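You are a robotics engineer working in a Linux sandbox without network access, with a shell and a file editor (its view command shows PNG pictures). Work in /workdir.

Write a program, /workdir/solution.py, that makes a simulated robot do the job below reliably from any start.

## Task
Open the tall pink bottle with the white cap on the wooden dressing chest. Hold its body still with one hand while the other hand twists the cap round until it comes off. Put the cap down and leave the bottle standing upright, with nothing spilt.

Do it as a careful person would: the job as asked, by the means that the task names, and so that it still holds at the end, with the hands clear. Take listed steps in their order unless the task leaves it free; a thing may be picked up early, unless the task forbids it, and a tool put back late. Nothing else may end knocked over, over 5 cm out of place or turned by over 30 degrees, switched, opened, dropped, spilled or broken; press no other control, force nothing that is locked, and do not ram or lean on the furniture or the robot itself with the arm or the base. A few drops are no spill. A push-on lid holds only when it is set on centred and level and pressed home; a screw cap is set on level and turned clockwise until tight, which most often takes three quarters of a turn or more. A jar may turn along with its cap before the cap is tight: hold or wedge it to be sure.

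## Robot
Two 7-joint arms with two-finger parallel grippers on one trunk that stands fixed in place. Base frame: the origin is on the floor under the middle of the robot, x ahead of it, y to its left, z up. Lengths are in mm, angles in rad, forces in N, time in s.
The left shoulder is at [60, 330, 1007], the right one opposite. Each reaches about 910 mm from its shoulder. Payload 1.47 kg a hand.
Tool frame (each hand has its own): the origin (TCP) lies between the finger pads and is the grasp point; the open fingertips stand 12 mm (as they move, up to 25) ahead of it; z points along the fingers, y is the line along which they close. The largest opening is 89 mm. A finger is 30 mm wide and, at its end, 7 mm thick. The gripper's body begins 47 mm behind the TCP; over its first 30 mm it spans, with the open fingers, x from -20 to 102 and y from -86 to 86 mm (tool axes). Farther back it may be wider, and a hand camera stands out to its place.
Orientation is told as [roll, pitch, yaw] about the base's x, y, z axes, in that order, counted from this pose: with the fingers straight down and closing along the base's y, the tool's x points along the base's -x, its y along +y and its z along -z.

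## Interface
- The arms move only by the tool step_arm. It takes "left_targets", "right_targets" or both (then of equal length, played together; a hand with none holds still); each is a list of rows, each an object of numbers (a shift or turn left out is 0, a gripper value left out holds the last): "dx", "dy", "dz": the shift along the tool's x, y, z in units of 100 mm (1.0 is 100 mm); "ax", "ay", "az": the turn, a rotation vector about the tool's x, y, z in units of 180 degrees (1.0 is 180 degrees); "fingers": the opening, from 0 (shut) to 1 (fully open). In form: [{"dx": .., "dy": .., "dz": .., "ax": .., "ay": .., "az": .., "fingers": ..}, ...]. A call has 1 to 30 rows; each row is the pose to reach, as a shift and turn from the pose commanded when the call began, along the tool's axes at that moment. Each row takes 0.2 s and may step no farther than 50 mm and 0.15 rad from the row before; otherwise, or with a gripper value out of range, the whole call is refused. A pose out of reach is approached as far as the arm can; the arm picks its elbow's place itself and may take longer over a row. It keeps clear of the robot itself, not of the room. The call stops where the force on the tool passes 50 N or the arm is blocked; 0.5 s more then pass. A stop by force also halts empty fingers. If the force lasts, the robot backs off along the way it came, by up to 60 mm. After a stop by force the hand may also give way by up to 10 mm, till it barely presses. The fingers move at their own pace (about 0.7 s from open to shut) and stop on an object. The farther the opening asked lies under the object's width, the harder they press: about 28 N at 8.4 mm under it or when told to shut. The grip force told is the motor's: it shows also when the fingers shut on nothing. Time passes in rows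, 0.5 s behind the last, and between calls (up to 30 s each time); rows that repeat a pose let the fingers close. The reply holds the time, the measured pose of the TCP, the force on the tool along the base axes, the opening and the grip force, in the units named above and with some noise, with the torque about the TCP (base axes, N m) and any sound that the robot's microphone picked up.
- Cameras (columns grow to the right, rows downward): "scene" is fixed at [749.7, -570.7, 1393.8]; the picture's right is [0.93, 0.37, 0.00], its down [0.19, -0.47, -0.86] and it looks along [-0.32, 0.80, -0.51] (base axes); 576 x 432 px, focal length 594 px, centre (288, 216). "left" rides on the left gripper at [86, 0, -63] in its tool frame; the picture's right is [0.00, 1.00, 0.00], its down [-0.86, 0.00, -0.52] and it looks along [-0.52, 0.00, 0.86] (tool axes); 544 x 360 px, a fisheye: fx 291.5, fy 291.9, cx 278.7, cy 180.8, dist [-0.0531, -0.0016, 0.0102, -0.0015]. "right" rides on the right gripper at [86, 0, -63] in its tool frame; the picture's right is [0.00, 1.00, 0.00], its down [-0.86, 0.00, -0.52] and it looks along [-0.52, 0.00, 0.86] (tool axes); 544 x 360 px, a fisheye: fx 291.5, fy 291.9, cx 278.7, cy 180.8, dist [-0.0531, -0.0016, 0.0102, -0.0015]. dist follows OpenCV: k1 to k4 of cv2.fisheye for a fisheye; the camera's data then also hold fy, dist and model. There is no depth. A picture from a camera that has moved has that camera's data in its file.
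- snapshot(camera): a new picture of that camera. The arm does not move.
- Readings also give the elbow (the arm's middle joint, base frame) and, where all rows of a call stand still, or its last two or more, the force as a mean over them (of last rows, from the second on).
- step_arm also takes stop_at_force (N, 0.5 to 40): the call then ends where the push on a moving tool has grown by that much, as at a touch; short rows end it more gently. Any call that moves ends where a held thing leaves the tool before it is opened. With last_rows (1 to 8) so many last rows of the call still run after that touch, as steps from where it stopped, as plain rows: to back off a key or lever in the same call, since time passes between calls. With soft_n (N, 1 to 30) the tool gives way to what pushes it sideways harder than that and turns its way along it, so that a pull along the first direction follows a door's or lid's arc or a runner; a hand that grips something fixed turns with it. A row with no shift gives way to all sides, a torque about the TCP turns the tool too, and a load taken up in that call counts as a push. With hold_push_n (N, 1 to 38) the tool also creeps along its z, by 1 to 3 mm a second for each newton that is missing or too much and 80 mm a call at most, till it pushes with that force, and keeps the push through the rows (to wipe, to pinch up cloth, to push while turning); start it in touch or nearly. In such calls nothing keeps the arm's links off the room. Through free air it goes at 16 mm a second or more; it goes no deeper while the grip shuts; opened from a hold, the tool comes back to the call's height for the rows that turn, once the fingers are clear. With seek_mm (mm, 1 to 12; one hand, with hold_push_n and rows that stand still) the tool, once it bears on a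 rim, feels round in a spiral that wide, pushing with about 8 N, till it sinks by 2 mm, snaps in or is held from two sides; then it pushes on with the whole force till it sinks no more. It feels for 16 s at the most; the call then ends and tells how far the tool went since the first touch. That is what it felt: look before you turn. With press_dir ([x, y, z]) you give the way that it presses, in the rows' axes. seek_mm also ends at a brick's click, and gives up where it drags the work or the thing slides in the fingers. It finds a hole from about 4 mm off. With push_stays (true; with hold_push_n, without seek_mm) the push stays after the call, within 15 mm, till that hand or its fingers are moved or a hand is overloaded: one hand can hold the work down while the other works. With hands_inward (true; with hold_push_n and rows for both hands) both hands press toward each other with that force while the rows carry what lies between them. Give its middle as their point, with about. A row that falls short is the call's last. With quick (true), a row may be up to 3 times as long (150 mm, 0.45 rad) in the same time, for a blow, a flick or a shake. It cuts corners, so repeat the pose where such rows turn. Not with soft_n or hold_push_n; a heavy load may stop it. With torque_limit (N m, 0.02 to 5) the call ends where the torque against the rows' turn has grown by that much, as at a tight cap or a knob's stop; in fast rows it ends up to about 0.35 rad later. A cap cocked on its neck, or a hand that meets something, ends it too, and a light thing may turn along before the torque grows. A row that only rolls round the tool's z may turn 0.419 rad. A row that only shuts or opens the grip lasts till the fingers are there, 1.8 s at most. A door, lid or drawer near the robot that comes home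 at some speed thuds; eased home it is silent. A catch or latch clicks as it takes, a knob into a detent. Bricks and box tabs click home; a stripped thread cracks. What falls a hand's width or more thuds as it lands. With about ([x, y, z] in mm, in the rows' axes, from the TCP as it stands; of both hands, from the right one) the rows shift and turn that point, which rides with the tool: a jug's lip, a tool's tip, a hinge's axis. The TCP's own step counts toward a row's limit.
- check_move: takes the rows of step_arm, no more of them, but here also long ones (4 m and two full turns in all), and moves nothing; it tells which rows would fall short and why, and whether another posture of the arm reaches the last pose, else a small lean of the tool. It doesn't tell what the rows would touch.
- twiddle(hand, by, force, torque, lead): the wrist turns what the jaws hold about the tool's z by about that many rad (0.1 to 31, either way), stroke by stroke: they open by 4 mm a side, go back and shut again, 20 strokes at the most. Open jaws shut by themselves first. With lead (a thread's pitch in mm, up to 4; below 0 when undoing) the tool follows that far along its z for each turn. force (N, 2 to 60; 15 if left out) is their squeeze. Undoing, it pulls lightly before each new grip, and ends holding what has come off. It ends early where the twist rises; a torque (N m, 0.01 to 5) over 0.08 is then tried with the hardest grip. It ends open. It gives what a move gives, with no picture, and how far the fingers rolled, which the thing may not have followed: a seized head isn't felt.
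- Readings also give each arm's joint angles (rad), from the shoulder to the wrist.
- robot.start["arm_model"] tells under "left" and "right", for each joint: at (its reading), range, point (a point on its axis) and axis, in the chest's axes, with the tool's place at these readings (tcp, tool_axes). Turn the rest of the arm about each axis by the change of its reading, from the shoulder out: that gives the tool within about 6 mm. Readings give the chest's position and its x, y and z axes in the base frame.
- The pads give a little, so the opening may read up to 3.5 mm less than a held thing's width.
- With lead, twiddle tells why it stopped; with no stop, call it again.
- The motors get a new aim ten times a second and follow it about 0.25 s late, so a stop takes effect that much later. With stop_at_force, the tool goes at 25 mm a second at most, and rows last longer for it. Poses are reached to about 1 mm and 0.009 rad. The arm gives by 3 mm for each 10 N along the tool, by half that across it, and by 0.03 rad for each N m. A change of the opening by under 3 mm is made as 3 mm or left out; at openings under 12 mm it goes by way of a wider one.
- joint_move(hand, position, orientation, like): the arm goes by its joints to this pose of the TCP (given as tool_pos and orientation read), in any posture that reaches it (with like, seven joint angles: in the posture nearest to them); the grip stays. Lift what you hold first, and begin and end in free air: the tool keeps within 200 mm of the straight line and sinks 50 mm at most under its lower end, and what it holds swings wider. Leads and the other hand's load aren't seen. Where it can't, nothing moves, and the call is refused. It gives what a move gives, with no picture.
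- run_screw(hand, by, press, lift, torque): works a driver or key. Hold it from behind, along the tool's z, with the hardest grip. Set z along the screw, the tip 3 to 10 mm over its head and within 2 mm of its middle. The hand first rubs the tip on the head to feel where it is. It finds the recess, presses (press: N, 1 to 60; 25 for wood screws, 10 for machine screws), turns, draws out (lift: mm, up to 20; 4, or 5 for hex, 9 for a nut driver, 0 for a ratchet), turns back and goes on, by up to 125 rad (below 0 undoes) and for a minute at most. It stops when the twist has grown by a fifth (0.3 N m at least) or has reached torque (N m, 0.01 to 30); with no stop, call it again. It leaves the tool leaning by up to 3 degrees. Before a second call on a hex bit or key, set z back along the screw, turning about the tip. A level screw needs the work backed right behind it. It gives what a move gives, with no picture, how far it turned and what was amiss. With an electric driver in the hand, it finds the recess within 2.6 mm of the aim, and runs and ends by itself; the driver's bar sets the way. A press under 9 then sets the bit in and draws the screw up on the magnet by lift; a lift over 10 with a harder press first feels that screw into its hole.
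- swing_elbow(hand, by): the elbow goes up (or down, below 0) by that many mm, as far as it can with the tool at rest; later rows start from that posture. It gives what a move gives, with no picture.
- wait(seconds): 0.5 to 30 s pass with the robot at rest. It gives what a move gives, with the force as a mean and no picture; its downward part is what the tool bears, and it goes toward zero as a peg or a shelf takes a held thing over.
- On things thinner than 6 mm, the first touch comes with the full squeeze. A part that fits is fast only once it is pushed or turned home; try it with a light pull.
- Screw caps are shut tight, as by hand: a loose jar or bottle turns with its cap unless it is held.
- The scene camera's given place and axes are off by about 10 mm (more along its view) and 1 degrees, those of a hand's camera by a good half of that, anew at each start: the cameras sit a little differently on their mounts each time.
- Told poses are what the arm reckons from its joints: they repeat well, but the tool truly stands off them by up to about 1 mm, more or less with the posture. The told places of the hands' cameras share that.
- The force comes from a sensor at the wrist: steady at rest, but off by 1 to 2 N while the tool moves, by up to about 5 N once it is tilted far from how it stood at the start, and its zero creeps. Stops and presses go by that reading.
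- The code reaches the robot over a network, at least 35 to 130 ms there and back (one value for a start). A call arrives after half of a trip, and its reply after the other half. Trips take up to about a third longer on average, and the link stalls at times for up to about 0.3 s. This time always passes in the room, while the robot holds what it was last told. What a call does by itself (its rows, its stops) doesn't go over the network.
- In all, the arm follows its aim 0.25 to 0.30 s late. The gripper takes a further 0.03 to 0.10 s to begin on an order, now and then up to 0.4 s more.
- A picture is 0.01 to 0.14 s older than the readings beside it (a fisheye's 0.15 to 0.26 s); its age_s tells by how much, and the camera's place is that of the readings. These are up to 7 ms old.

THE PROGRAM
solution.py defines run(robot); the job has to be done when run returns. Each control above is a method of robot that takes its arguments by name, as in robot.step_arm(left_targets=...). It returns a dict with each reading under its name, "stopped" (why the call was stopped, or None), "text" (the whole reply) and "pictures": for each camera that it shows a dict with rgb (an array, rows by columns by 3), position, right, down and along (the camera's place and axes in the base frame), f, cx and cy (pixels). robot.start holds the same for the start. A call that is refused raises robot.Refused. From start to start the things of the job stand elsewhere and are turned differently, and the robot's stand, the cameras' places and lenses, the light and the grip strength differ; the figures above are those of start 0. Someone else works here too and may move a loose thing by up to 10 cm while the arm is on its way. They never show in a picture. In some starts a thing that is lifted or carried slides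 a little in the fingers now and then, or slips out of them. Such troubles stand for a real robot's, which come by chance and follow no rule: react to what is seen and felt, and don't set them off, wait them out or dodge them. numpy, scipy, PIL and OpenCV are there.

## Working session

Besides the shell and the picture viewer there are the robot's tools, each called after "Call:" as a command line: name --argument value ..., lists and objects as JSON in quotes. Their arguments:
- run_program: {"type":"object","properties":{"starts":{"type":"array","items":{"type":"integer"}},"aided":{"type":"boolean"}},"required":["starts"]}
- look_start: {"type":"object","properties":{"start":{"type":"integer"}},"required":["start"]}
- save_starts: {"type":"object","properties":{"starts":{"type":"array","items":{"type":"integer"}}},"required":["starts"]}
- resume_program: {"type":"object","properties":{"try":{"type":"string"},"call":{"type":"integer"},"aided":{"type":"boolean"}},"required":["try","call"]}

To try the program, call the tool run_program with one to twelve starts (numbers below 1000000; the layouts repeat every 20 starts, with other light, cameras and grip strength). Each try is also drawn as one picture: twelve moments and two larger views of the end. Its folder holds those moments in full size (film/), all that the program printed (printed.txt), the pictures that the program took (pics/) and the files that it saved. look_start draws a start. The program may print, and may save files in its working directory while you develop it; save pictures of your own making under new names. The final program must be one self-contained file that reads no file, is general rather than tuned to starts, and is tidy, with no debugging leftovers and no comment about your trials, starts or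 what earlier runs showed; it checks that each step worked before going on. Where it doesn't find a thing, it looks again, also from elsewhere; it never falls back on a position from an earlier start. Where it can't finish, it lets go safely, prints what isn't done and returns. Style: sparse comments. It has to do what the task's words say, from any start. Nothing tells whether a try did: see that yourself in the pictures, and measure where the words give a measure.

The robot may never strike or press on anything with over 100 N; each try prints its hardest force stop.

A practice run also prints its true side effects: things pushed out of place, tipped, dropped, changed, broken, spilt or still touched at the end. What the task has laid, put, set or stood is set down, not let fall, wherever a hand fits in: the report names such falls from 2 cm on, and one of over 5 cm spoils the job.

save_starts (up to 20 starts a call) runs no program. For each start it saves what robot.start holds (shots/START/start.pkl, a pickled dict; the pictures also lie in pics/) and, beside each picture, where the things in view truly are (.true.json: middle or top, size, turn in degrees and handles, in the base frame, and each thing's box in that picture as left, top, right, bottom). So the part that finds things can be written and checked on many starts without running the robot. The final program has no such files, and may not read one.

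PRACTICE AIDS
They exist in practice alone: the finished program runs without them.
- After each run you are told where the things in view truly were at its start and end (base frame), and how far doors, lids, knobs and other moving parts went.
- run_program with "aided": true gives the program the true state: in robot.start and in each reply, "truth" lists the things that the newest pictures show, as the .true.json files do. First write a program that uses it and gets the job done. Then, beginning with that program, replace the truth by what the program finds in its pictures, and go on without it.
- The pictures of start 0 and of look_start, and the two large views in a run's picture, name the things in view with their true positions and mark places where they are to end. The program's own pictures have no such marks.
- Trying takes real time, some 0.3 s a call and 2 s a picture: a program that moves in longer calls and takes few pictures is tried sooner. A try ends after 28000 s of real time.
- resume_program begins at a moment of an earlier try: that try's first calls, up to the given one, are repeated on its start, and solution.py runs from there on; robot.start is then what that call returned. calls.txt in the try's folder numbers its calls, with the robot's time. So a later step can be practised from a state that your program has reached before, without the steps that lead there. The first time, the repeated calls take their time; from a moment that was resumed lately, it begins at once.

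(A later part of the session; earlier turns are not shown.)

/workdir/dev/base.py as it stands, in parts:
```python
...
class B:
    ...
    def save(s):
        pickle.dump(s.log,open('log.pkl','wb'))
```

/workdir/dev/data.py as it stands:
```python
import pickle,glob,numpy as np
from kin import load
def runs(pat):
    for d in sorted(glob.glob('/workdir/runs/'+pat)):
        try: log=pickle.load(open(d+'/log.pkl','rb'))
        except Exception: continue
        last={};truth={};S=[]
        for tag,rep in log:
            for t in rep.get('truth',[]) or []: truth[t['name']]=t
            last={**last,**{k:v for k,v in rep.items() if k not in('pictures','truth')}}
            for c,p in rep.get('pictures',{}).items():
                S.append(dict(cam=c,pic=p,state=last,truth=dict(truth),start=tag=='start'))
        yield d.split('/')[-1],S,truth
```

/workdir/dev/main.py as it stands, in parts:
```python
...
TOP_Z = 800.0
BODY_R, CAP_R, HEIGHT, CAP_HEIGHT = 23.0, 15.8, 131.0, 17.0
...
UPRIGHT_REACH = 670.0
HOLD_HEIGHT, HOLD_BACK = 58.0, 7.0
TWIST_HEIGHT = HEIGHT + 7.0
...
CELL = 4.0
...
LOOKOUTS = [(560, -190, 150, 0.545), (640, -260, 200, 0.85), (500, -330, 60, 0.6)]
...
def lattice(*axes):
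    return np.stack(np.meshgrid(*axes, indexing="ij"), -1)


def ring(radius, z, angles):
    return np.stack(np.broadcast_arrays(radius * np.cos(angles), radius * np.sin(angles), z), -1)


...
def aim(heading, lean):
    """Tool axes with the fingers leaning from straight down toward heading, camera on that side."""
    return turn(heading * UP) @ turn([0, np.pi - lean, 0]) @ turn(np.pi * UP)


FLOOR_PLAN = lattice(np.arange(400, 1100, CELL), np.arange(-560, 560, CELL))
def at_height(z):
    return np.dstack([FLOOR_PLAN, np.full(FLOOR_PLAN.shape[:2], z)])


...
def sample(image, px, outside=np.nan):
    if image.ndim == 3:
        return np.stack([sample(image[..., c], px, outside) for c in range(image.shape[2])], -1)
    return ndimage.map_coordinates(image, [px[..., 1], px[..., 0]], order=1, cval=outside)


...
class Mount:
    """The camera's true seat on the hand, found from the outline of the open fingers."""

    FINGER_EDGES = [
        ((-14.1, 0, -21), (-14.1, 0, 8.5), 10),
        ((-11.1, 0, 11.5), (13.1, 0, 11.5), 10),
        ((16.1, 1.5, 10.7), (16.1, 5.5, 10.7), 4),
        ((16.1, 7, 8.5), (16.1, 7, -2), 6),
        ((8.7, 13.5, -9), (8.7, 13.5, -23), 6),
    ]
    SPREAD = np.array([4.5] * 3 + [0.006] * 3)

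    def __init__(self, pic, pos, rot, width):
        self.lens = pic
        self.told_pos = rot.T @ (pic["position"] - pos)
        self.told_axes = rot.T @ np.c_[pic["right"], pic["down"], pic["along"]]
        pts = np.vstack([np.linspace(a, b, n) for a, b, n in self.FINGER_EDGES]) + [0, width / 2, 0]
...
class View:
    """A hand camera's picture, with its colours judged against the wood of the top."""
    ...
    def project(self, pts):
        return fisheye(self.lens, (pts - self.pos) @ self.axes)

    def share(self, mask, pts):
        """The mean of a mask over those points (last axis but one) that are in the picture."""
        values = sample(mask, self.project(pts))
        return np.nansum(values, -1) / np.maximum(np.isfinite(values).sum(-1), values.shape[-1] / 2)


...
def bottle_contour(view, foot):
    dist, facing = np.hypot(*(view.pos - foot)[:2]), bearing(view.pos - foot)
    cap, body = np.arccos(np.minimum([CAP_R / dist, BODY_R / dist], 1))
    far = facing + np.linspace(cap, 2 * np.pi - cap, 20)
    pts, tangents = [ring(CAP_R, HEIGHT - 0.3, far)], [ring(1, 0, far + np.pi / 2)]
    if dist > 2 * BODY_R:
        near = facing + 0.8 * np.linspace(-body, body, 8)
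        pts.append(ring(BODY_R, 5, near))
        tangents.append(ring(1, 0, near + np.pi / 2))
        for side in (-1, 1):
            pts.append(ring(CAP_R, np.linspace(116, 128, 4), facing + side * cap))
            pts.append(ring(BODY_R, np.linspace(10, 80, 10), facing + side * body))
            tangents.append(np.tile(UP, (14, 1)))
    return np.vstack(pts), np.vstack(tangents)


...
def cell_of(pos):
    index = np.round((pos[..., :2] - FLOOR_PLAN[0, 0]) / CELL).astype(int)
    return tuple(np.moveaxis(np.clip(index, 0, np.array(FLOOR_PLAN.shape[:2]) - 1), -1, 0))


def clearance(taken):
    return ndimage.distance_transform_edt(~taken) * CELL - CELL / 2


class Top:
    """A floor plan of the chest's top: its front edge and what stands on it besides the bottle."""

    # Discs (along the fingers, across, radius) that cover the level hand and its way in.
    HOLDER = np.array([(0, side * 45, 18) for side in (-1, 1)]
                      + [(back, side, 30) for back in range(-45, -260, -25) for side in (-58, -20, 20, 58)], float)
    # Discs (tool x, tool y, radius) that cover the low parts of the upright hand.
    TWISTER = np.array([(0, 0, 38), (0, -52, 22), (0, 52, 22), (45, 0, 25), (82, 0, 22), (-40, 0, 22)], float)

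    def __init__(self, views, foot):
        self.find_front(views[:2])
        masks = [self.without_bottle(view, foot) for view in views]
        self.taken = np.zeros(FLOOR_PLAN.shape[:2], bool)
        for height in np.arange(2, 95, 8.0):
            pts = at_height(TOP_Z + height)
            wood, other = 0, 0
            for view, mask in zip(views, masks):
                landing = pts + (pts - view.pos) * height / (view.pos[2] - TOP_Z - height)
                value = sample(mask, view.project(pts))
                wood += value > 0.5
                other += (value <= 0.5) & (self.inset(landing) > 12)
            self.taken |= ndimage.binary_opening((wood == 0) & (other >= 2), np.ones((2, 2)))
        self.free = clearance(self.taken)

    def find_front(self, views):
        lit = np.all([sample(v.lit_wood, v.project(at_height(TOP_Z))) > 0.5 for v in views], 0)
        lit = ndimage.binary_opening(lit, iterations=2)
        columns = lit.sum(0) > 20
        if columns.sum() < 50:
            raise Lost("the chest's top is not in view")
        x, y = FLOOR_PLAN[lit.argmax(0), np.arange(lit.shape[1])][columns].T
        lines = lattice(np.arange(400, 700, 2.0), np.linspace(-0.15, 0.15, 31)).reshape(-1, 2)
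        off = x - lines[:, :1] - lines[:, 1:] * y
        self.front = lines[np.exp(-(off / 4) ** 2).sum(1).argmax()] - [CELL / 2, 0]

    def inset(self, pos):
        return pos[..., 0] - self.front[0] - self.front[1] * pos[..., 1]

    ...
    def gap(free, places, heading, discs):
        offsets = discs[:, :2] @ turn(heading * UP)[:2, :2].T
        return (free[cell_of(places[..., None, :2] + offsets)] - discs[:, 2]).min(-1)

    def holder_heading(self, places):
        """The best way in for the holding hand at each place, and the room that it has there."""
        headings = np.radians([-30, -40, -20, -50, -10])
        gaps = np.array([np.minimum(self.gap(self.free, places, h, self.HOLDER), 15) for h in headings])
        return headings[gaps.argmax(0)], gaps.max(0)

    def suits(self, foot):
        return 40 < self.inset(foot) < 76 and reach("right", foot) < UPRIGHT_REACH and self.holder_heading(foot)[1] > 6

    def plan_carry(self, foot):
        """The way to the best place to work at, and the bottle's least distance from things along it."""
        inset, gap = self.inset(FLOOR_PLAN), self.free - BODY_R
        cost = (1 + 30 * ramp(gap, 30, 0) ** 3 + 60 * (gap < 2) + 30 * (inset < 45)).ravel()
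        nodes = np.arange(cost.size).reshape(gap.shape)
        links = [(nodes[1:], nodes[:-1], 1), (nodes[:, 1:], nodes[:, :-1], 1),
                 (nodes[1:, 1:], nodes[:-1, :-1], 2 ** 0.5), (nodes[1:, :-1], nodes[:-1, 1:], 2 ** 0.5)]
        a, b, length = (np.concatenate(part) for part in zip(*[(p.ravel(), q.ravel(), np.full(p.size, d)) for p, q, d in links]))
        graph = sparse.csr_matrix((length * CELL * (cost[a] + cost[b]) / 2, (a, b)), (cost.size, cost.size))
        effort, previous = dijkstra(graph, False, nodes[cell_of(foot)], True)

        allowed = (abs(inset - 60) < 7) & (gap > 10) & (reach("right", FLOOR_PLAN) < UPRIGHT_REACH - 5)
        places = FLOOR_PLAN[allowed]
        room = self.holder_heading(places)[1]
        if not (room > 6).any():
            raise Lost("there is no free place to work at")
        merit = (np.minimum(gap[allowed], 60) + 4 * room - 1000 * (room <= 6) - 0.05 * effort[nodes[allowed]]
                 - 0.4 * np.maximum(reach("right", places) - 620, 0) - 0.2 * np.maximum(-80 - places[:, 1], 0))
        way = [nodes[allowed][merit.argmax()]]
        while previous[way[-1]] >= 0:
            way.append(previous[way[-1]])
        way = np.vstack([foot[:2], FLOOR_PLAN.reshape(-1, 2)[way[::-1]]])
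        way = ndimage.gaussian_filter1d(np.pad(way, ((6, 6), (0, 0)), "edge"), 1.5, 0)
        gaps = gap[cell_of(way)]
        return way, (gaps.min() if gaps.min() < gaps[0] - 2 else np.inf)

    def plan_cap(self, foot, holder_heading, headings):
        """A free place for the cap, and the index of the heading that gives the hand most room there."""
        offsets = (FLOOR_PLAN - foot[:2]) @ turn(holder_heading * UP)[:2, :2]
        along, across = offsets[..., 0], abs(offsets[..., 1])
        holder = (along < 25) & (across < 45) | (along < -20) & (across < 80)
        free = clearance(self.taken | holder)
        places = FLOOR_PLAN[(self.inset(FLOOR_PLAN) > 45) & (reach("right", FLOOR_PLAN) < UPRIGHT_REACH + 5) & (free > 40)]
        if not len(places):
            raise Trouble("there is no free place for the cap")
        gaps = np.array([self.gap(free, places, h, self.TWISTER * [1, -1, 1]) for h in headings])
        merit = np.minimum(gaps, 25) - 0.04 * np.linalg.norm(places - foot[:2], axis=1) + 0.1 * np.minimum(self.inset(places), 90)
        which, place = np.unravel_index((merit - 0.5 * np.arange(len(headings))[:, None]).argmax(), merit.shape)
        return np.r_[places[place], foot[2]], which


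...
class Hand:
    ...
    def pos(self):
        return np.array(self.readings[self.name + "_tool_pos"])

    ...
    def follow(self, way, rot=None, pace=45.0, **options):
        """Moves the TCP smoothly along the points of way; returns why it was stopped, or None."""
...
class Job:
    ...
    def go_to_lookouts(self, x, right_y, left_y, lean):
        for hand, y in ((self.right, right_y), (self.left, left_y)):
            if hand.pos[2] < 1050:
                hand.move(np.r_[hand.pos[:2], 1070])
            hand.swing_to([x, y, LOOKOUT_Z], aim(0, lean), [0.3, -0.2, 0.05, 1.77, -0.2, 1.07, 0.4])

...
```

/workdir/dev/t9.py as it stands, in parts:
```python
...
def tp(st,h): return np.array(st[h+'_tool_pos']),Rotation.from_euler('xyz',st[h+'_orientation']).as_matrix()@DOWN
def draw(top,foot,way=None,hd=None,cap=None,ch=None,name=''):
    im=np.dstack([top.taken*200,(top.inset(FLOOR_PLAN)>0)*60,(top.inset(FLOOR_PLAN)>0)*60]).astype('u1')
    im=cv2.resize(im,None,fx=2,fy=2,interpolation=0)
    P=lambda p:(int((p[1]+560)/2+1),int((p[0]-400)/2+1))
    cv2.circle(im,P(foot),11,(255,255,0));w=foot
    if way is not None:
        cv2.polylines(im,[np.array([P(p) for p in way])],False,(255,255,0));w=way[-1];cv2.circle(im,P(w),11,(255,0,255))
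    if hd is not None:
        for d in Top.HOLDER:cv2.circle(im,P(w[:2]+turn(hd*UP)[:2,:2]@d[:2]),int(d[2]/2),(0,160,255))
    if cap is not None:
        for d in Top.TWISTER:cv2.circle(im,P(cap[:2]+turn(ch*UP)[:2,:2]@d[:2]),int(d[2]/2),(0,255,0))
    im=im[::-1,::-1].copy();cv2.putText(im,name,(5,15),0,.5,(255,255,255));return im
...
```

View /workdir/pics/a.png

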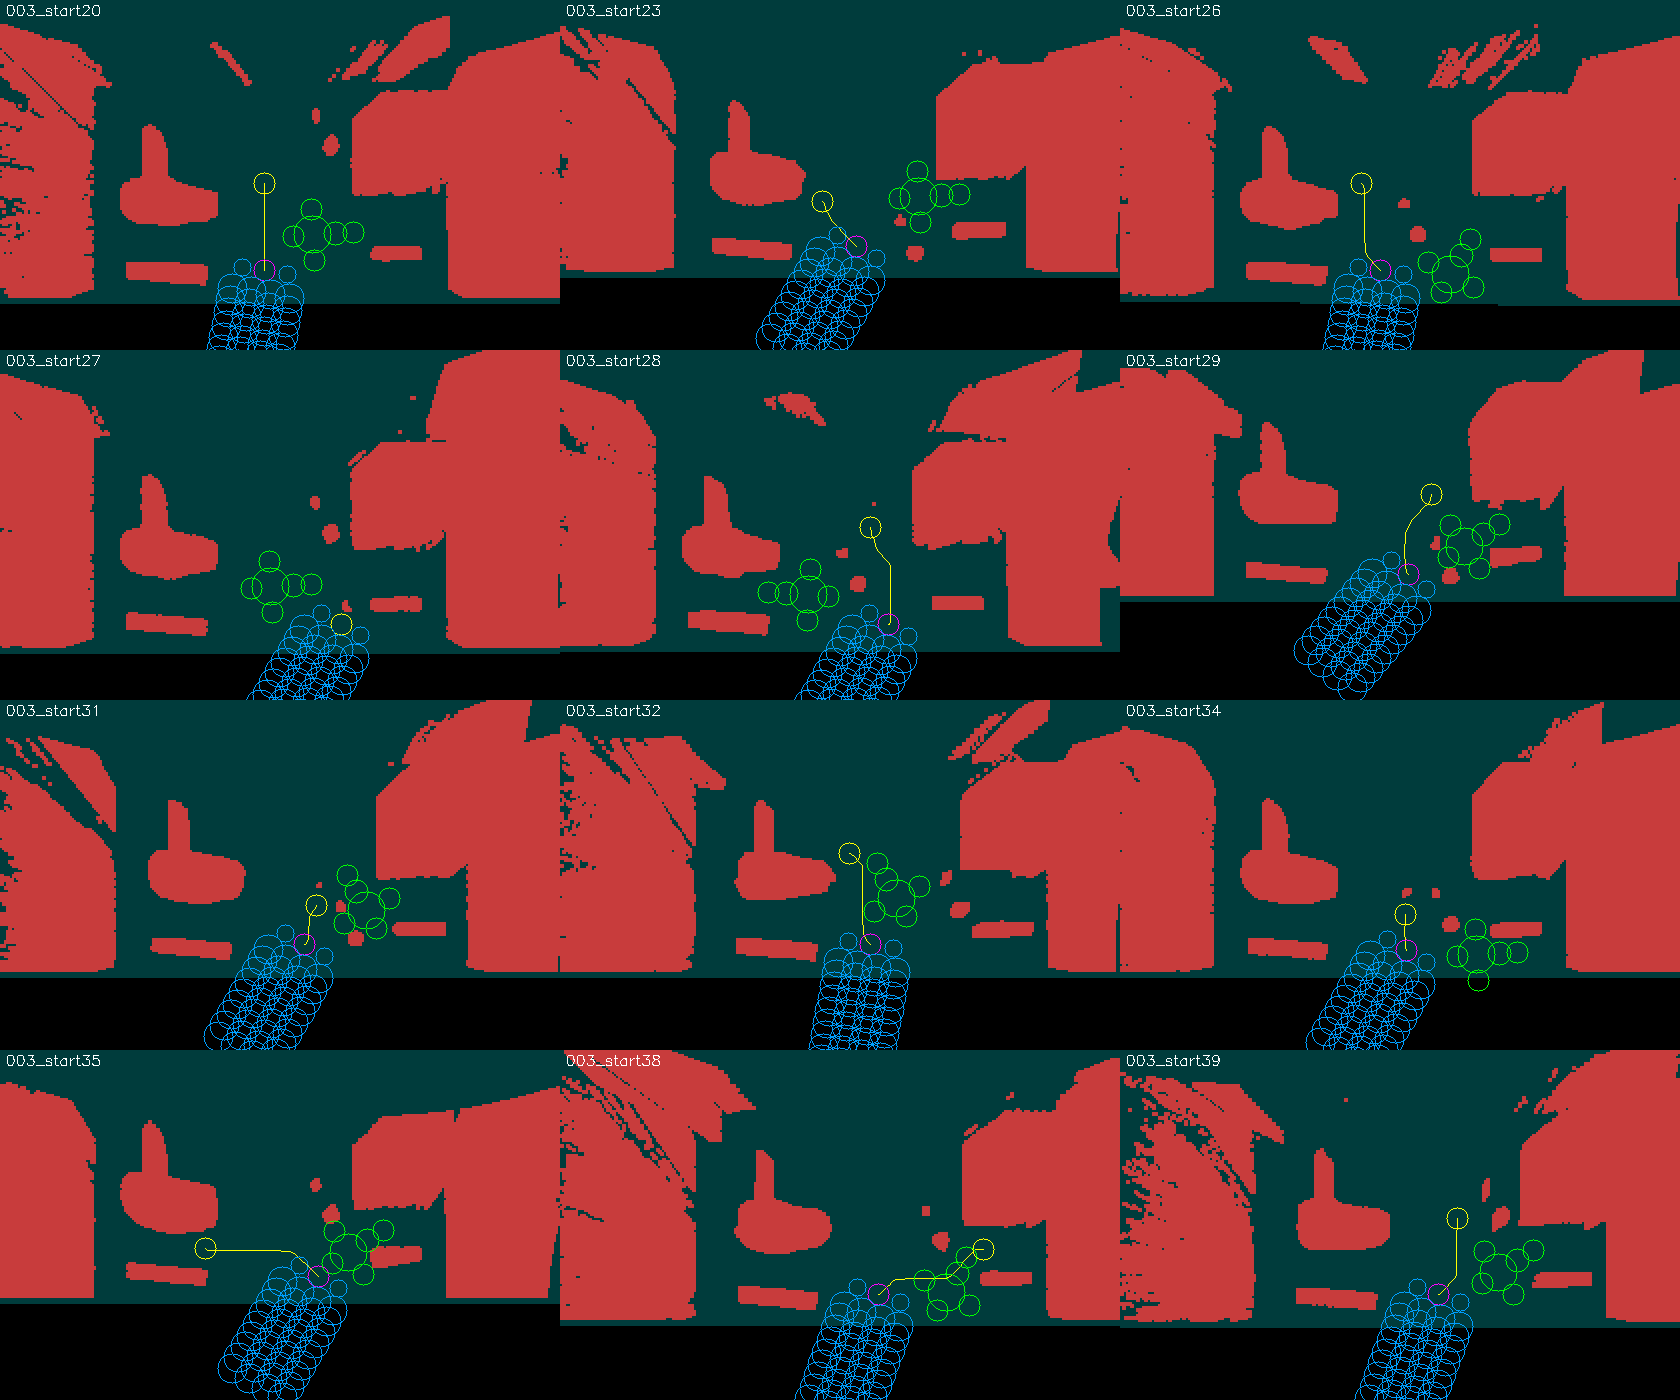

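```bash
cd /workdir/dev; cat > t10.py <<'EOF'
from main import *
from data import runs
from t9 import tp
from PIL import Image,ImageDraw
ims=[]
for name,S,truth in list(runs('00[23]_*'))[:4]:
    M={}
    S=[s for s in S if s['cam']!='scene'][:5]
    xe=truth['comb']['centre'][0]-65
    row=[]
    for k,s in enumerate(S):
        h=s['cam'];p,R=tp(s['state'],h)
        if h not in M:M[h]=Mount(s['pic'],p,R,s['state'][h+'_width'])
        if k in(1,2,3,4):
            v=View(s['pic'],p+R@M[h].pos,R@M[h].axes)
            G=lattice(xe+np.arange(30,-30,-.25),np.arange(60,-40,-.25),[800.])[:,:,0]
            I=Image.fromarray((255*(sample(v.rgb,v.project(G),0)/260)**.7).astype('u1'));d=ImageDraw.Draw(I,'RGBA')
            for x in (-10,0,10):d.line([(0,(30-x)*4),(100,(30-x)*4)],fill=(0,255,0,200));d.text((0,(30-x)*4),str(x))
            row.append(np.array(I))
    ims.append(np.hstack(row))
Image.fromarray(np.vstack(ims)).save('../pics/a.png')
EOF
python3 t10.py
```

```text
(no output)
```

View /workdir/pics/a.png

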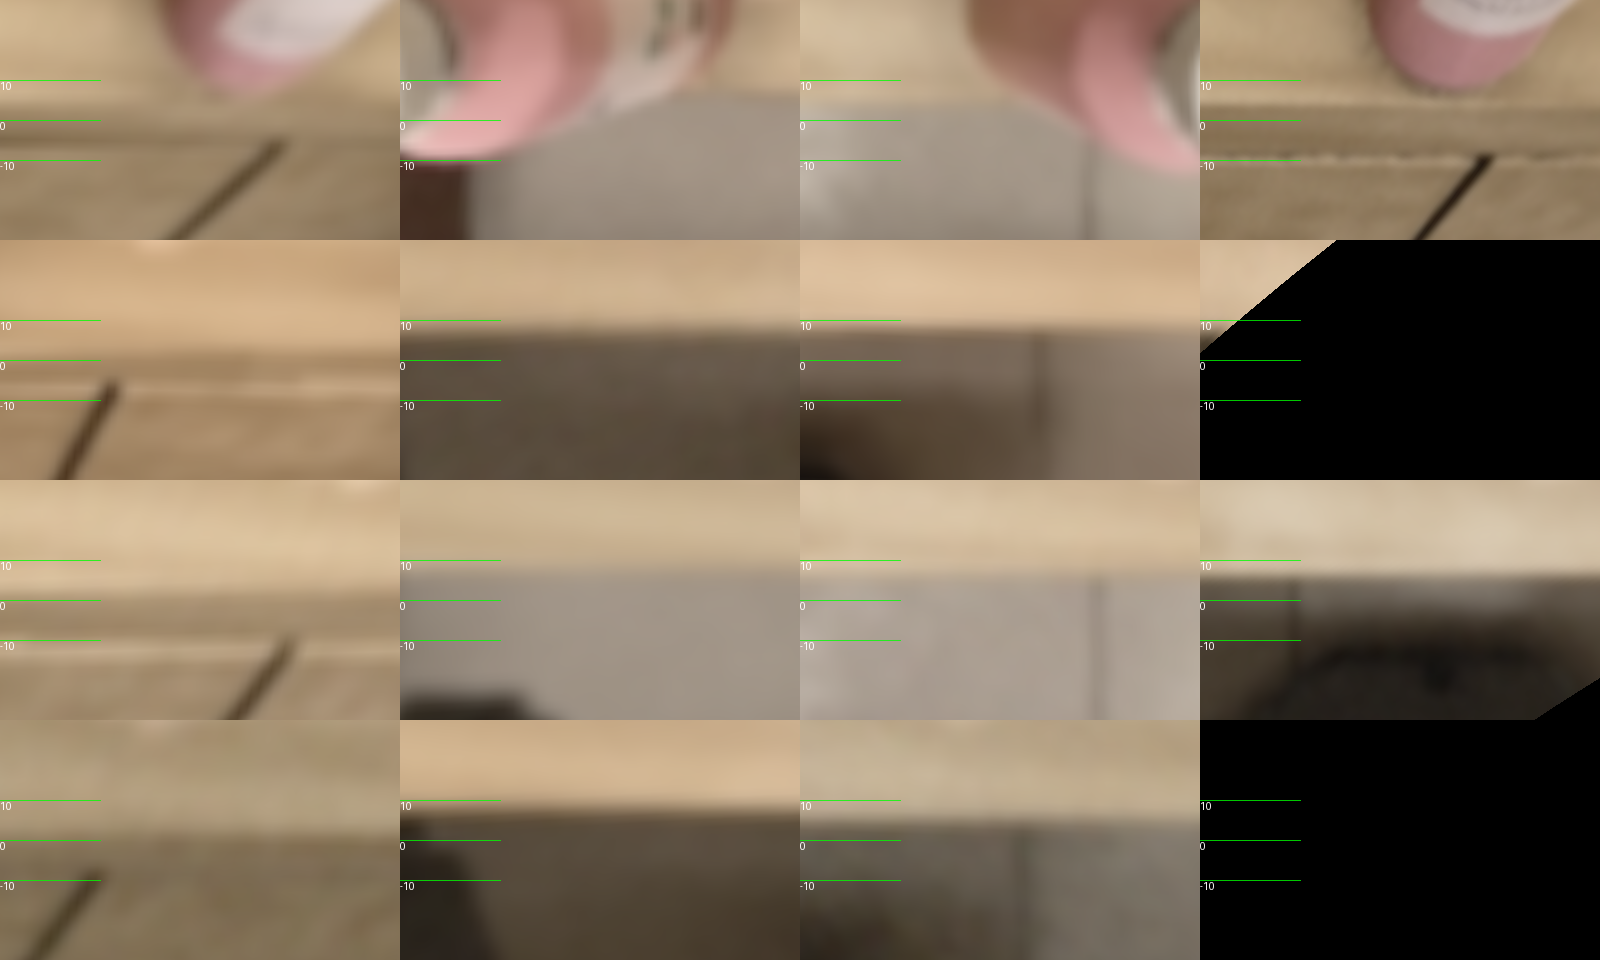

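```bash
cd /workdir/dev; cat > e3.py <<'EOF'


def run(robot):
    np.set_printoptions(precision=2, suppress=True, linewidth=170)
    job = Job(robot); L = job.left
    job.go_to_lookouts(*LOOKOUTS[0])
    def show(t, s=None): print(t, s, L.pos, np.array(L.readings['left_joint angles']), L.readings['left_elbow'], L.readings['left_contact_force'], L.readings['t'])
    show('look')
    rot = aim(np.radians(-20), np.pi / 2)
    show('ready', L.follow([460, 50, 1030], rot))
    show('low', L.follow([460, 50, 880], rot))
    show('in', L.follow([625, 0, 880], rot, pace=20))
    show('touch', L.follow([625, 0, 835], rot, pace=3, stop_at_force=3))
    robot.snapshot(camera='scene'); robot.snapshot(camera='right')
    show('up', L.follow([625, 0, 880], rot))
    show('in', L.follow([690, -20, 890], rot, pace=20))
    show('touch', L.follow([690, -20, 835], rot, pace=3, stop_at_force=3))
    show('up', L.follow([690, -20, 890], rot))
EOF
cat main.py e3.py > ../solution.py
```

```text
(no output)
```

Call:
run_program --starts '[20]' --aided true

```text
start 20: the program ran to its end; ended at 25 s after 12 calls; force stops 0; side effects: rose water is still touched; picture: runs/004_start20/film.png
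truly, at the start (base frame, mm): rose water bottle middle [730.0, 28.0, 864.0], turned 105.0 degrees; stand of gel nail tips middle [588.0, -235.0, 812.0], turned -90.0 degrees; comb middle [548.0, 225.0, 802.0], turned -95.0 degrees; rose water bottle cap middle [730.0, 28.0, 923.0], turned 105.0 degrees; laundry door lever middle [331.0, 558.0, 1021.0], turned to -0.0 degrees (shut 0.0, open 40.0)
truly, at the end (base frame, mm): rose water bottle middle [735.0, 27.0, 865.0], turned 106.0 degrees; rose water bottle cap middle [738.0, 27.0, 924.0], turned 106.0 degrees; nail polish bottle middle [804.0, -105.0, 835.0], turned -90.0 degrees; lipstick middle [864.0, -75.0, 836.0], turned -90.0 degrees; nail curing lamp middle [788.0, -235.0, 844.0], turned -90.0 degrees; stand of gel nail tips middle [588.0, -235.0, 812.0], turned -90.0 degrees; hair dryer middle [740.0, 210.0, 840.0], turned -90.0 degrees; dressing chest right top drawer middle [671.0, -167.0, 678.0], slid to 0.0 (shut 0.0, open 351.0); nail curing lamp start button middle [773.0, -280.0, 890.0], slid to -0.0 (shut 0.0, open 3.0); hair dryer switch middle [763.0, 250.0, 845.0], turned to -11.0 degrees (shut -11.0, open 11.0); comb middle [548.0, 225.0, 802.0], turned -95.0 degrees; dressing chest left top drawer middle [671.0, 217.0, 678.0], slid to 0.0 (shut 0.0, open 351.0); nail curing lamp cord middle [935.0, -228.0, 846.0]; hair dryer cord middle [922.0, 206.0, 819.0]; nail curing lamp plug middle [969.0, -215.0, 980.0], turned -90.0 degrees; dressing chest right third drawer middle [671.0, -167.0, 530.0], slid to 0.0 (shut 0.0, open 351.0)
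truly, parts that move: laundry door lever turns from 0 (shut) to 40 (open) degrees: -0 at the start, -0 to -0 on the way, -0 at the end; nail curing lamp start button slides from 0 (shut) to 3 (open) mm: -0 at the start, -0 to -0 on the way, -0 at the end; hair dryer switch turns from -11 (shut) to 11 (open) degrees: -11 at the start, -11 to -11 on the way, -11 at the end; dressing chest left top drawer slides from 0 (shut) to 351 (open) mm: 0 at the start, 0 to 0 on the way, 0 at the end; dressing chest right top drawer slides from 0 (shut) to 351 (open) mm: 0 at the start, 0 to 0 on the way, 0 at the end; dressing chest left third drawer slides from 0 (shut) to 351 (open) mm: 0 at the start, 0 to 0 on the way, 0 at the end; dressing chest right third drawer slides from 0 (shut) to 351 (open) mm: 0 at the start, 0 to 0 on the way, 0 at the end
look None [ 559.7  149.6 1209.7] [ 0.33 -0.16  0.09  1.72 -0.23  1.09  0.47] [63.0, 324.0, 1305.0] [0.0, 0.3, 0.2] 8.3
ready None [ 462.1   50.  1030. ] [-0.95 -1.21  1.6   2.82  0.16 -1.    1.15] [-55.9, 76.0, 1109.0] [0.3, 0.8, 0.6] 11.6
low None [459.   49.4 879.7] [-1.17 -1.45  2.2   2.66  0.72 -1.13  1.13] [-17.0, 42.0, 1013.0] [0.3, 0.5, 0.6] 13.4
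in None [625.3  -0.5 880.3] [-1.59 -1.56  2.    2.1   0.47 -0.99  1.13] [115.0, 37.9, 988.0] [0.0, 0.6, 0.6] 16.3
touch stopped in row 12 (left hand): the force on the tool changed by as much as was asked; the commanded pose now lies on the row's line, as far along as the tool got [625.1  -0.4 854.7] [-1.6  -1.62  2.03  2.06  0.53 -0.98  1.12] [117.1, 40.0, 968.0] [0.1, 0.6, 1.0] 19.3
up None [624.7   0.8 880.3] [-1.59 -1.57  2.    2.1   0.49 -0.98  1.12] [113.0, 38.1, 985.0] [0.1, 0.6, 0.6] 20.8
in stopped in row 6 (left hand): the arm was blocked; the commanded pose is now the measured one [683.6 -19.  889.9] [-1.74 -1.59  1.94  1.85  0.45 -0.88  1.11] [157.0, 50.2, 981.0] [-0.3, 0.5, 0.7] 22.7
touch stopped in row 5 (left hand): the arm was blocked (hand on something outside); the commanded pose is now the measured one [683.6 -17.1 892.7] [-1.74 -1.6   1.94  1.86  0.46 -0.88  1.1 ] [156.0, 49.9, 979.0] [0.4, 0.3, 0.6] 24.2
up stopped in row 3 (left hand): the arm was blocked; the commanded pose is now the measured one [684.8 -18.4 893.9] [-1.74 -1.6   1.94  1.85  0.46 -0.88  1.11] [156.9, 50.0, 979.9] [0.0, 0.7, 0.4] 25.2
```

View /workdir/runs/004_start20/film.png

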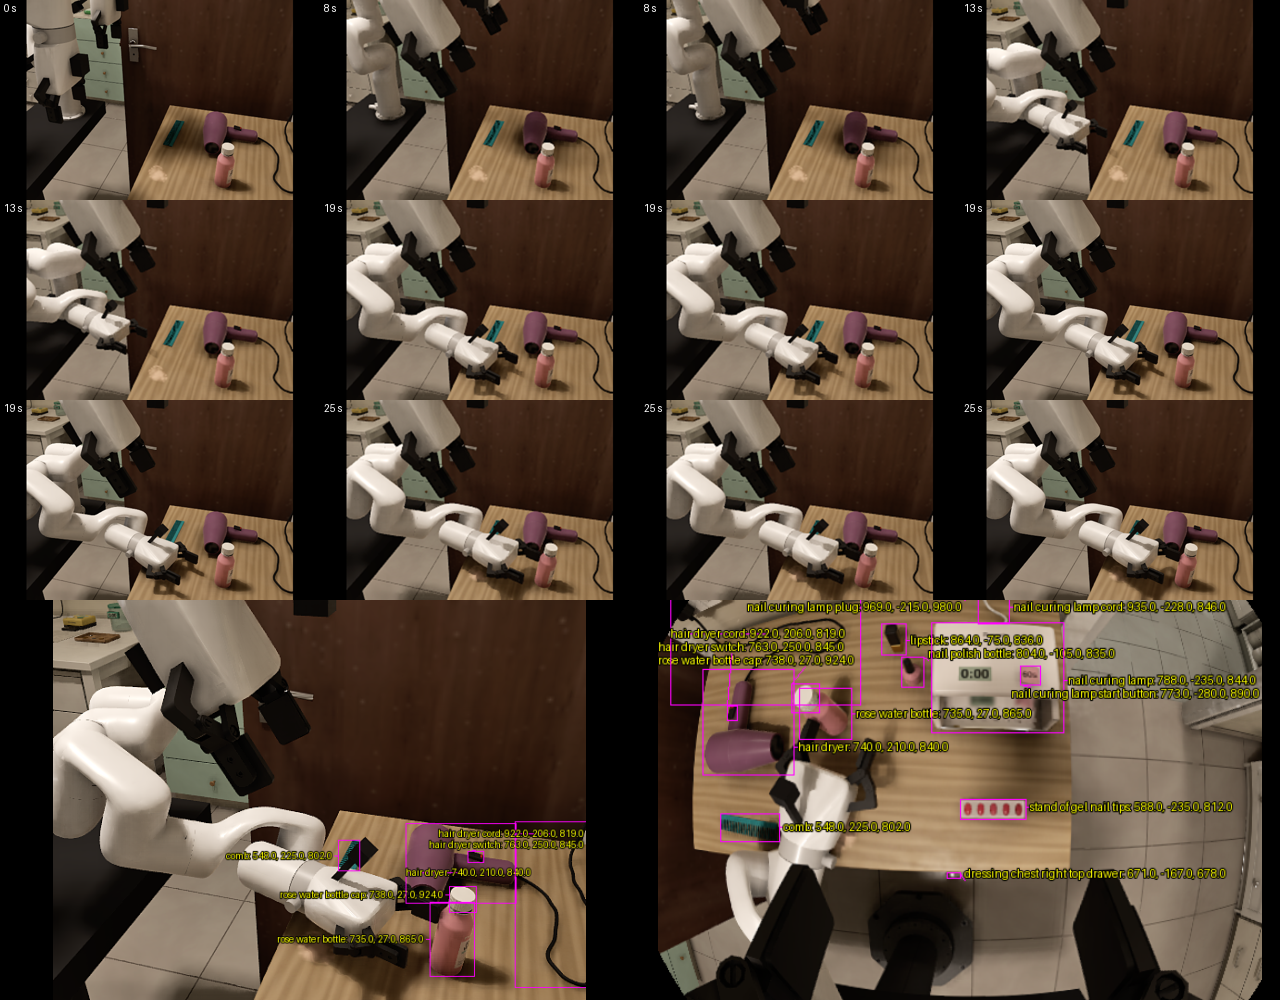

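```bash
cd /workdir/dev; python3 - <<'EOF'
s=open('main.py').read()
def rep(a,b):
    global s
    assert s.count(a)==1,a
    s=s.replace(a,b)
rep("HOLD_HEIGHT, HOLD_BACK = 58.0, 7.0","HOLD_HEIGHT, HOLD_BACK = 62.0, 8.0")
rep('''    # Discs (tool x, tool y, radius) that cover the low parts of the upright hand.
    TWISTER = np.array([(0, 0, 38), (0, -52, 22), (0, 52, 22), (45, 0, 25), (82, 0, 22), (-40, 0, 22)], float)
''','''    # Discs (toward the camera, across, radius) that cover the upright hand's fingers and the parts above them.
    FINGERS = np.array([(0, -18, 22), (0, 18, 22)], float)
    KNUCKLES = np.array([(0, -52, 22), (0, 52, 22), (0, 0, 40), (45, 0, 25), (82, 0, 22), (-40, 0, 22)], float)
''')
rep('''        self.taken = np.zeros(FLOOR_PLAN.shape[:2], bool)
        for height in np.arange(2, 95, 8.0):
            pts = at_height(TOP_Z + height)
            wood, other = 0, 0
            for view, mask in zip(views, masks):
                landing = pts + (pts - view.pos) * height / (view.pos[2] - TOP_Z - height)
                value = sample(mask, view.project(pts))
                wood += value > 0.5
                other += (value <= 0.5) & (self.inset(landing) > 12)
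            self.taken |= ndimage.binary_opening((wood == 0) & (other >= 2), np.ones((2, 2)))
        self.free = clearance(self.taken)
''','''        layers = {z: self.carve(views, masks, z) for z in TOP_Z + np.arange(2, 95, 8.0)}
        self.taken = np.any(list(layers.values()), 0)
        self.free = clearance(self.taken)

        # A thing is tall if some sight line through its upper layers meets none of the lower ones.
        lower = {z: ndimage.binary_dilation(solid, iterations=2) for z, solid in layers.items() if z < TOP_Z + 30}
        things, _ = ndimage.label(self.taken, np.ones((3, 3)))
        self.tall = np.zeros_like(self.taken)
        for z, solid in layers.items():
            pts = at_height(z)[solid]
            for view in views if z > TOP_Z + 40 else []:
                met = np.any([below[cell_of(view.sight(pts, level))] for level, below in lower.items()], 0)
                self.tall |= np.isin(things, things[solid][~met])

    def carve(self, views, masks, z):
        """The cells at height z through which no camera sees bare wood and two see something else."""
        pts = at_height(z)
        wood, other = 0, 0
        for view, mask in zip(views, masks):
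            value = sample(mask, view.project(pts))
            wood += value > 0.5
            other += (value <= 0.5) & (self.inset(view.sight(pts, TOP_Z)) > 8)
        return ndimage.binary_opening((wood == 0) & (other >= 2), np.ones((2, 2)))
''')
rep('''    def share(self, mask, pts):''','''    def sight(self, pts, z):
        """Where the sight lines through the points reach the height z."""
        return self.pos + (pts - self.pos) * (z - self.pos[2]) / (pts[..., 2:] - self.pos[2])

    def share(self, mask, pts):''')
rep("argmax()] - [CELL / 2, 0]","argmax()] - [1.5 * CELL, 0]")
rep("np.radians([-30, -40, -20, -50, -10])","np.radians([-25, -35, -15, -45])")
rep("return 40 < self.inset(foot) < 76 and","return 18 < self.inset(foot) < 100 and")
rep("allowed = (abs(inset - 60) < 7) &","allowed = (inset > 55) & (inset < 88) &")
rep('''        free = clearance(self.taken | holder)
''','''        free, free_above = clearance(self.taken | holder), clearance(self.tall | holder)
''')
rep("& (free > 40)]","& (free > 30)]")
rep('''        gaps = np.array([self.gap(free, places, h, self.TWISTER * [1, -1, 1]) for h in headings])
''','''        gaps = np.array([np.minimum(self.gap(free, places, h, self.FINGERS), self.gap(free_above, places, h, self.KNUCKLES))
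                         for h in headings])
''')
rep('''        ((-14.1, 0, -21), (-14.1, 0, 8.5), 10),
        ((-11.1, 0, 11.5), (13.1, 0, 11.5), 10),
        ((16.1, 1.5, 10.7), (16.1, 5.5, 10.7), 4),
        ((16.1, 7, 8.5), (16.1, 7, -2), 6),
        ((8.7, 13.5, -9), (8.7, 13.5, -23), 6),''','''        ((-15, 0, -21), (-15, 0, 8.5), 10),
        ((-12, 0, 11.5), (12, 0, 11.5), 10),
        ((15, 1.5, 10.7), (15, 5.5, 10.7), 4),
        ((15, 7, 8.5), (15, 7, -2), 6),
        ((7.6, 13.5, -9), (7.6, 13.5, -23), 6),''')
rep("ring(CAP_R, HEIGHT - 0.3, far)","ring(CAP_R, HEIGHT - 0.7, far)")
open('main.py','w').write(s)
t=open('t9.py').read()
t=t.replace("np.dstack([top.taken*200,","np.dstack([top.taken*110+top.tall*110,").replace("Top.TWISTER","np.vstack([Top.FINGERS,Top.KNUCKLES])")
open('t9.py','w').write(t)
EOF
python3 t9.py
```

```text
start20 [0.9 0.5 0.4] [ 0.2  0.3 -0.4] [  1.1   1.5 -16.8] [3. 0.] gap 71 [572.  20. 800.] -15 15 [640. -76. 800.] 1.0s
start23 [-0.5 -0.4  2.1] [-0.5  2.4  0.9] [  0.5   0.5 -16.8] [ 5. -0.] gap inf [608. -40. 800.] -25 15 [ 700. -164.  800.] 1.0s
start26 [ 0.6 -1.  -0.1] [-0.1 -0.1 -0.3] [  1.1   0.8 -24.3] [3. 0.] gap inf [556.  32. 800.] -15 15 [ 648. -104.  800.] 1.0s
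start27 [ 0.3  0.4 -0.6] [-0.1  0.6 -0.9] [0.  0.2 5.3] [3. 0.] gap 0 [ 547.9 -124.4  799.1] -25 15 [656.  -16.  799.1] 0.9sTraceback (most recent call last):
  File "/workdir/dev/t9.py", line 34, in <module>
    if not top.suits(f2):way,gap=top.plan_carry(f2);w=np.r_[way[-1],800]
                                 ~~~~~~~~~~~~~~^^^^
  File "/workdir/dev/main.py", line 368, in plan_carry
    raise Lost("there is no free place to work at")
main.Lost: there is no free place to work at
```

View /workdir/pics/a.png

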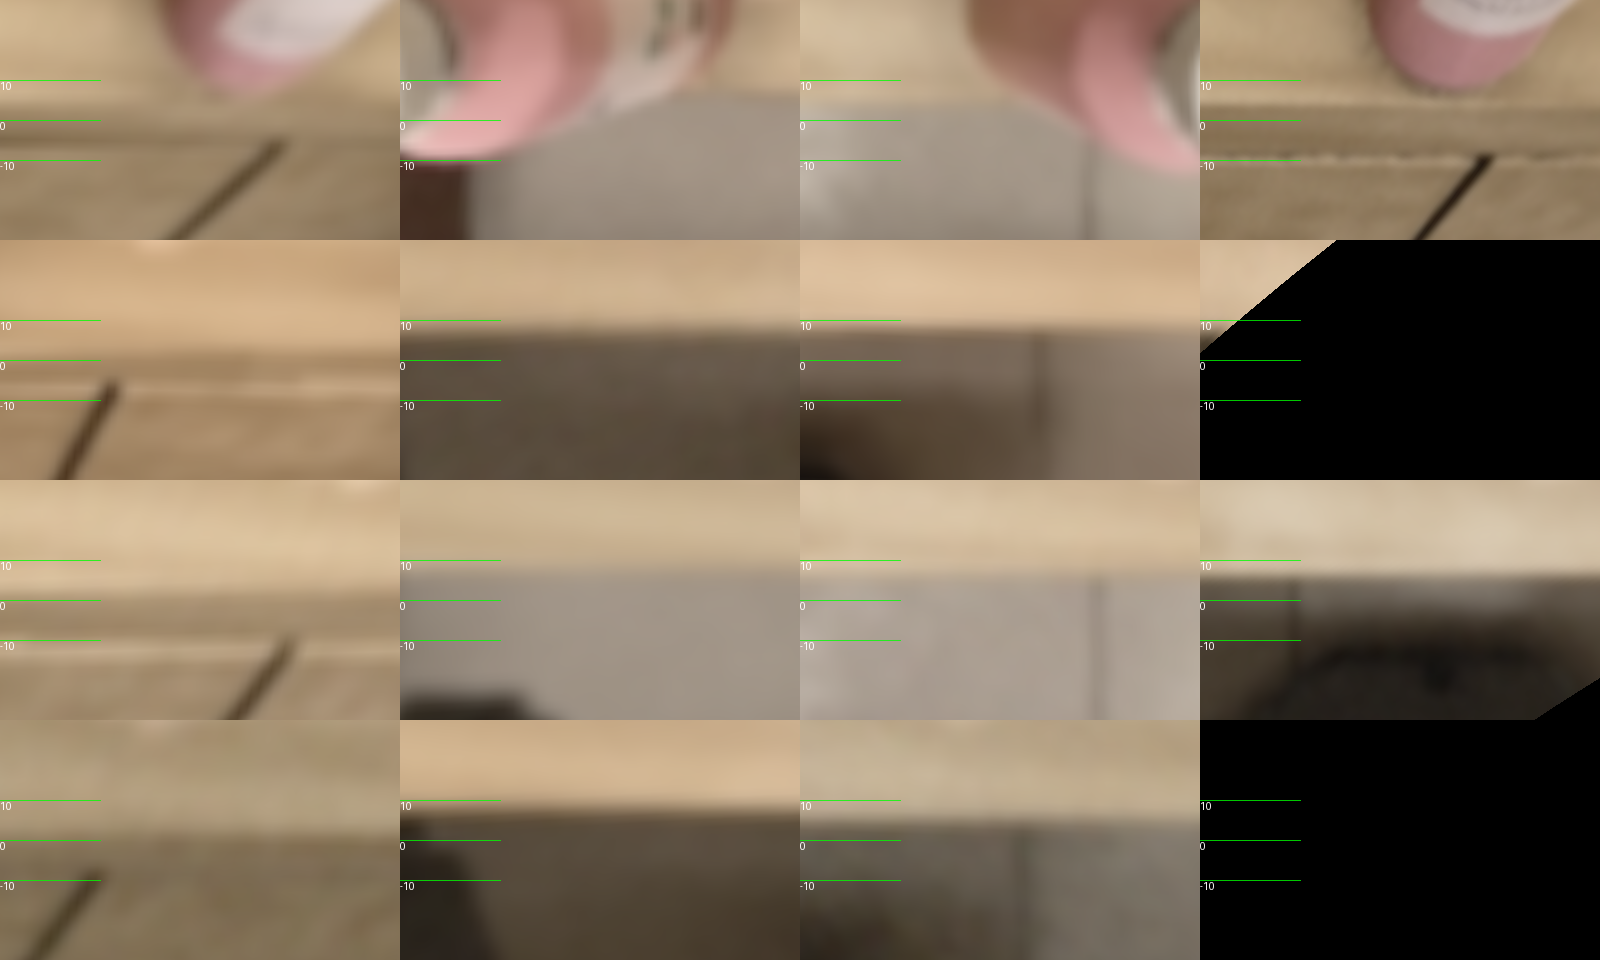

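```bash
cd /workdir/dev; sed -i 's/view.sight(pts, TOP_Z)) > 8)/view.sight(pts, TOP_Z)) > 20)/' main.py; python3 t9.py
```

```text
start20 [0.9 0.5 0.4] [ 0.2  0.3 -0.4] [  1.1   1.5 -16.8] [3. 0.] gap 71 [572.  20. 800.] -15 15 [640. -76. 800.] 1.1s
start23 [-0.5 -0.4  2.1] [-0.5  2.4  0.9] [  0.5   0.5 -16.8] [ 5. -0.] gap inf [608. -40. 800.] -25 15 [ 700. -164.  800.] 1.1s
start26 [ 0.6 -1.  -0.1] [-0.1 -0.1 -0.3] [  1.1   0.8 -24.3] [3. 0.] gap inf [556.  32. 800.] -15 15 [ 648. -104.  800.] 1.1s
start27 [ 0.3  0.4 -0.6] [-0.1  0.6 -0.9] [0.  0.2 5.3] [3. 0.] gap 0 [ 547.9 -124.4  799.1] -25 15 [656.  -16.  799.1] 1.1s
start28 [ 1.  -0.8  3.1] [-0.2  0.5 -0.5] [ 0.4  0.6 -6.9] [5. 0.] gap 31 [ 544. -112.  800.] -15 15 [576.  84. 800.] 1.1s
start29 [ 1.8  1.3 -1.3] [-0.2  1.  -1.8] [  0.5  -0.8 -28.3] [5. 0.] gap 27 [644. -12. 800.] -25 15 [ 704. -132.  800.] 1.3s
start31 [ 1.3 -0.1  0.8] [ 0.9  1.  -0.9] [ 0.2  0.2 -4. ] [5. 0.] gap inf [612. -52. 800.] -25 15 [ 584. -252.  800.] 1.3s
start32 [ 0.1 -0.  -0. ] [-0.2 -0.6 -1.2] [  0.6  -0.3 -30.4] [5. 0.] gap inf [624. -76. 800.] -15 15 [ 708. -144.  800.] 1.3s
start34 [ 0.6 -0.2  1.9] [ 0.2  0.5 -0.5] [0.2 0.8 1.3] [5. 0.] gap inf [596. -16. 800.] -25 15 [ 584. -160.  800.] 1.3s
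start35 [-0.2 -0.3 -0. ] [-0.4 -0.7  0.3] [  0.6   0.4 -29. ] [3. 0.] gap inf [644. -80. 800.] -25 15 [ 696. -148.  800.] 1.3s
start38 [1.7 2.5 4.9] [0.3 0.5 0.3] [-0.4 -1.  13.1] [7. 0.] gap 18 [624. -80. 800.] -15 15 [ 612. -224.  800.] 1.1s
start39 [ 1.1  1.  -0.4] [ 1.  -0.9 -0.7] [  0.5  -0.2 -15.6] [5. 0.] gap inf [624. -80. 800.] -15 15 [ 648. -200.  800.] 1.0s
```

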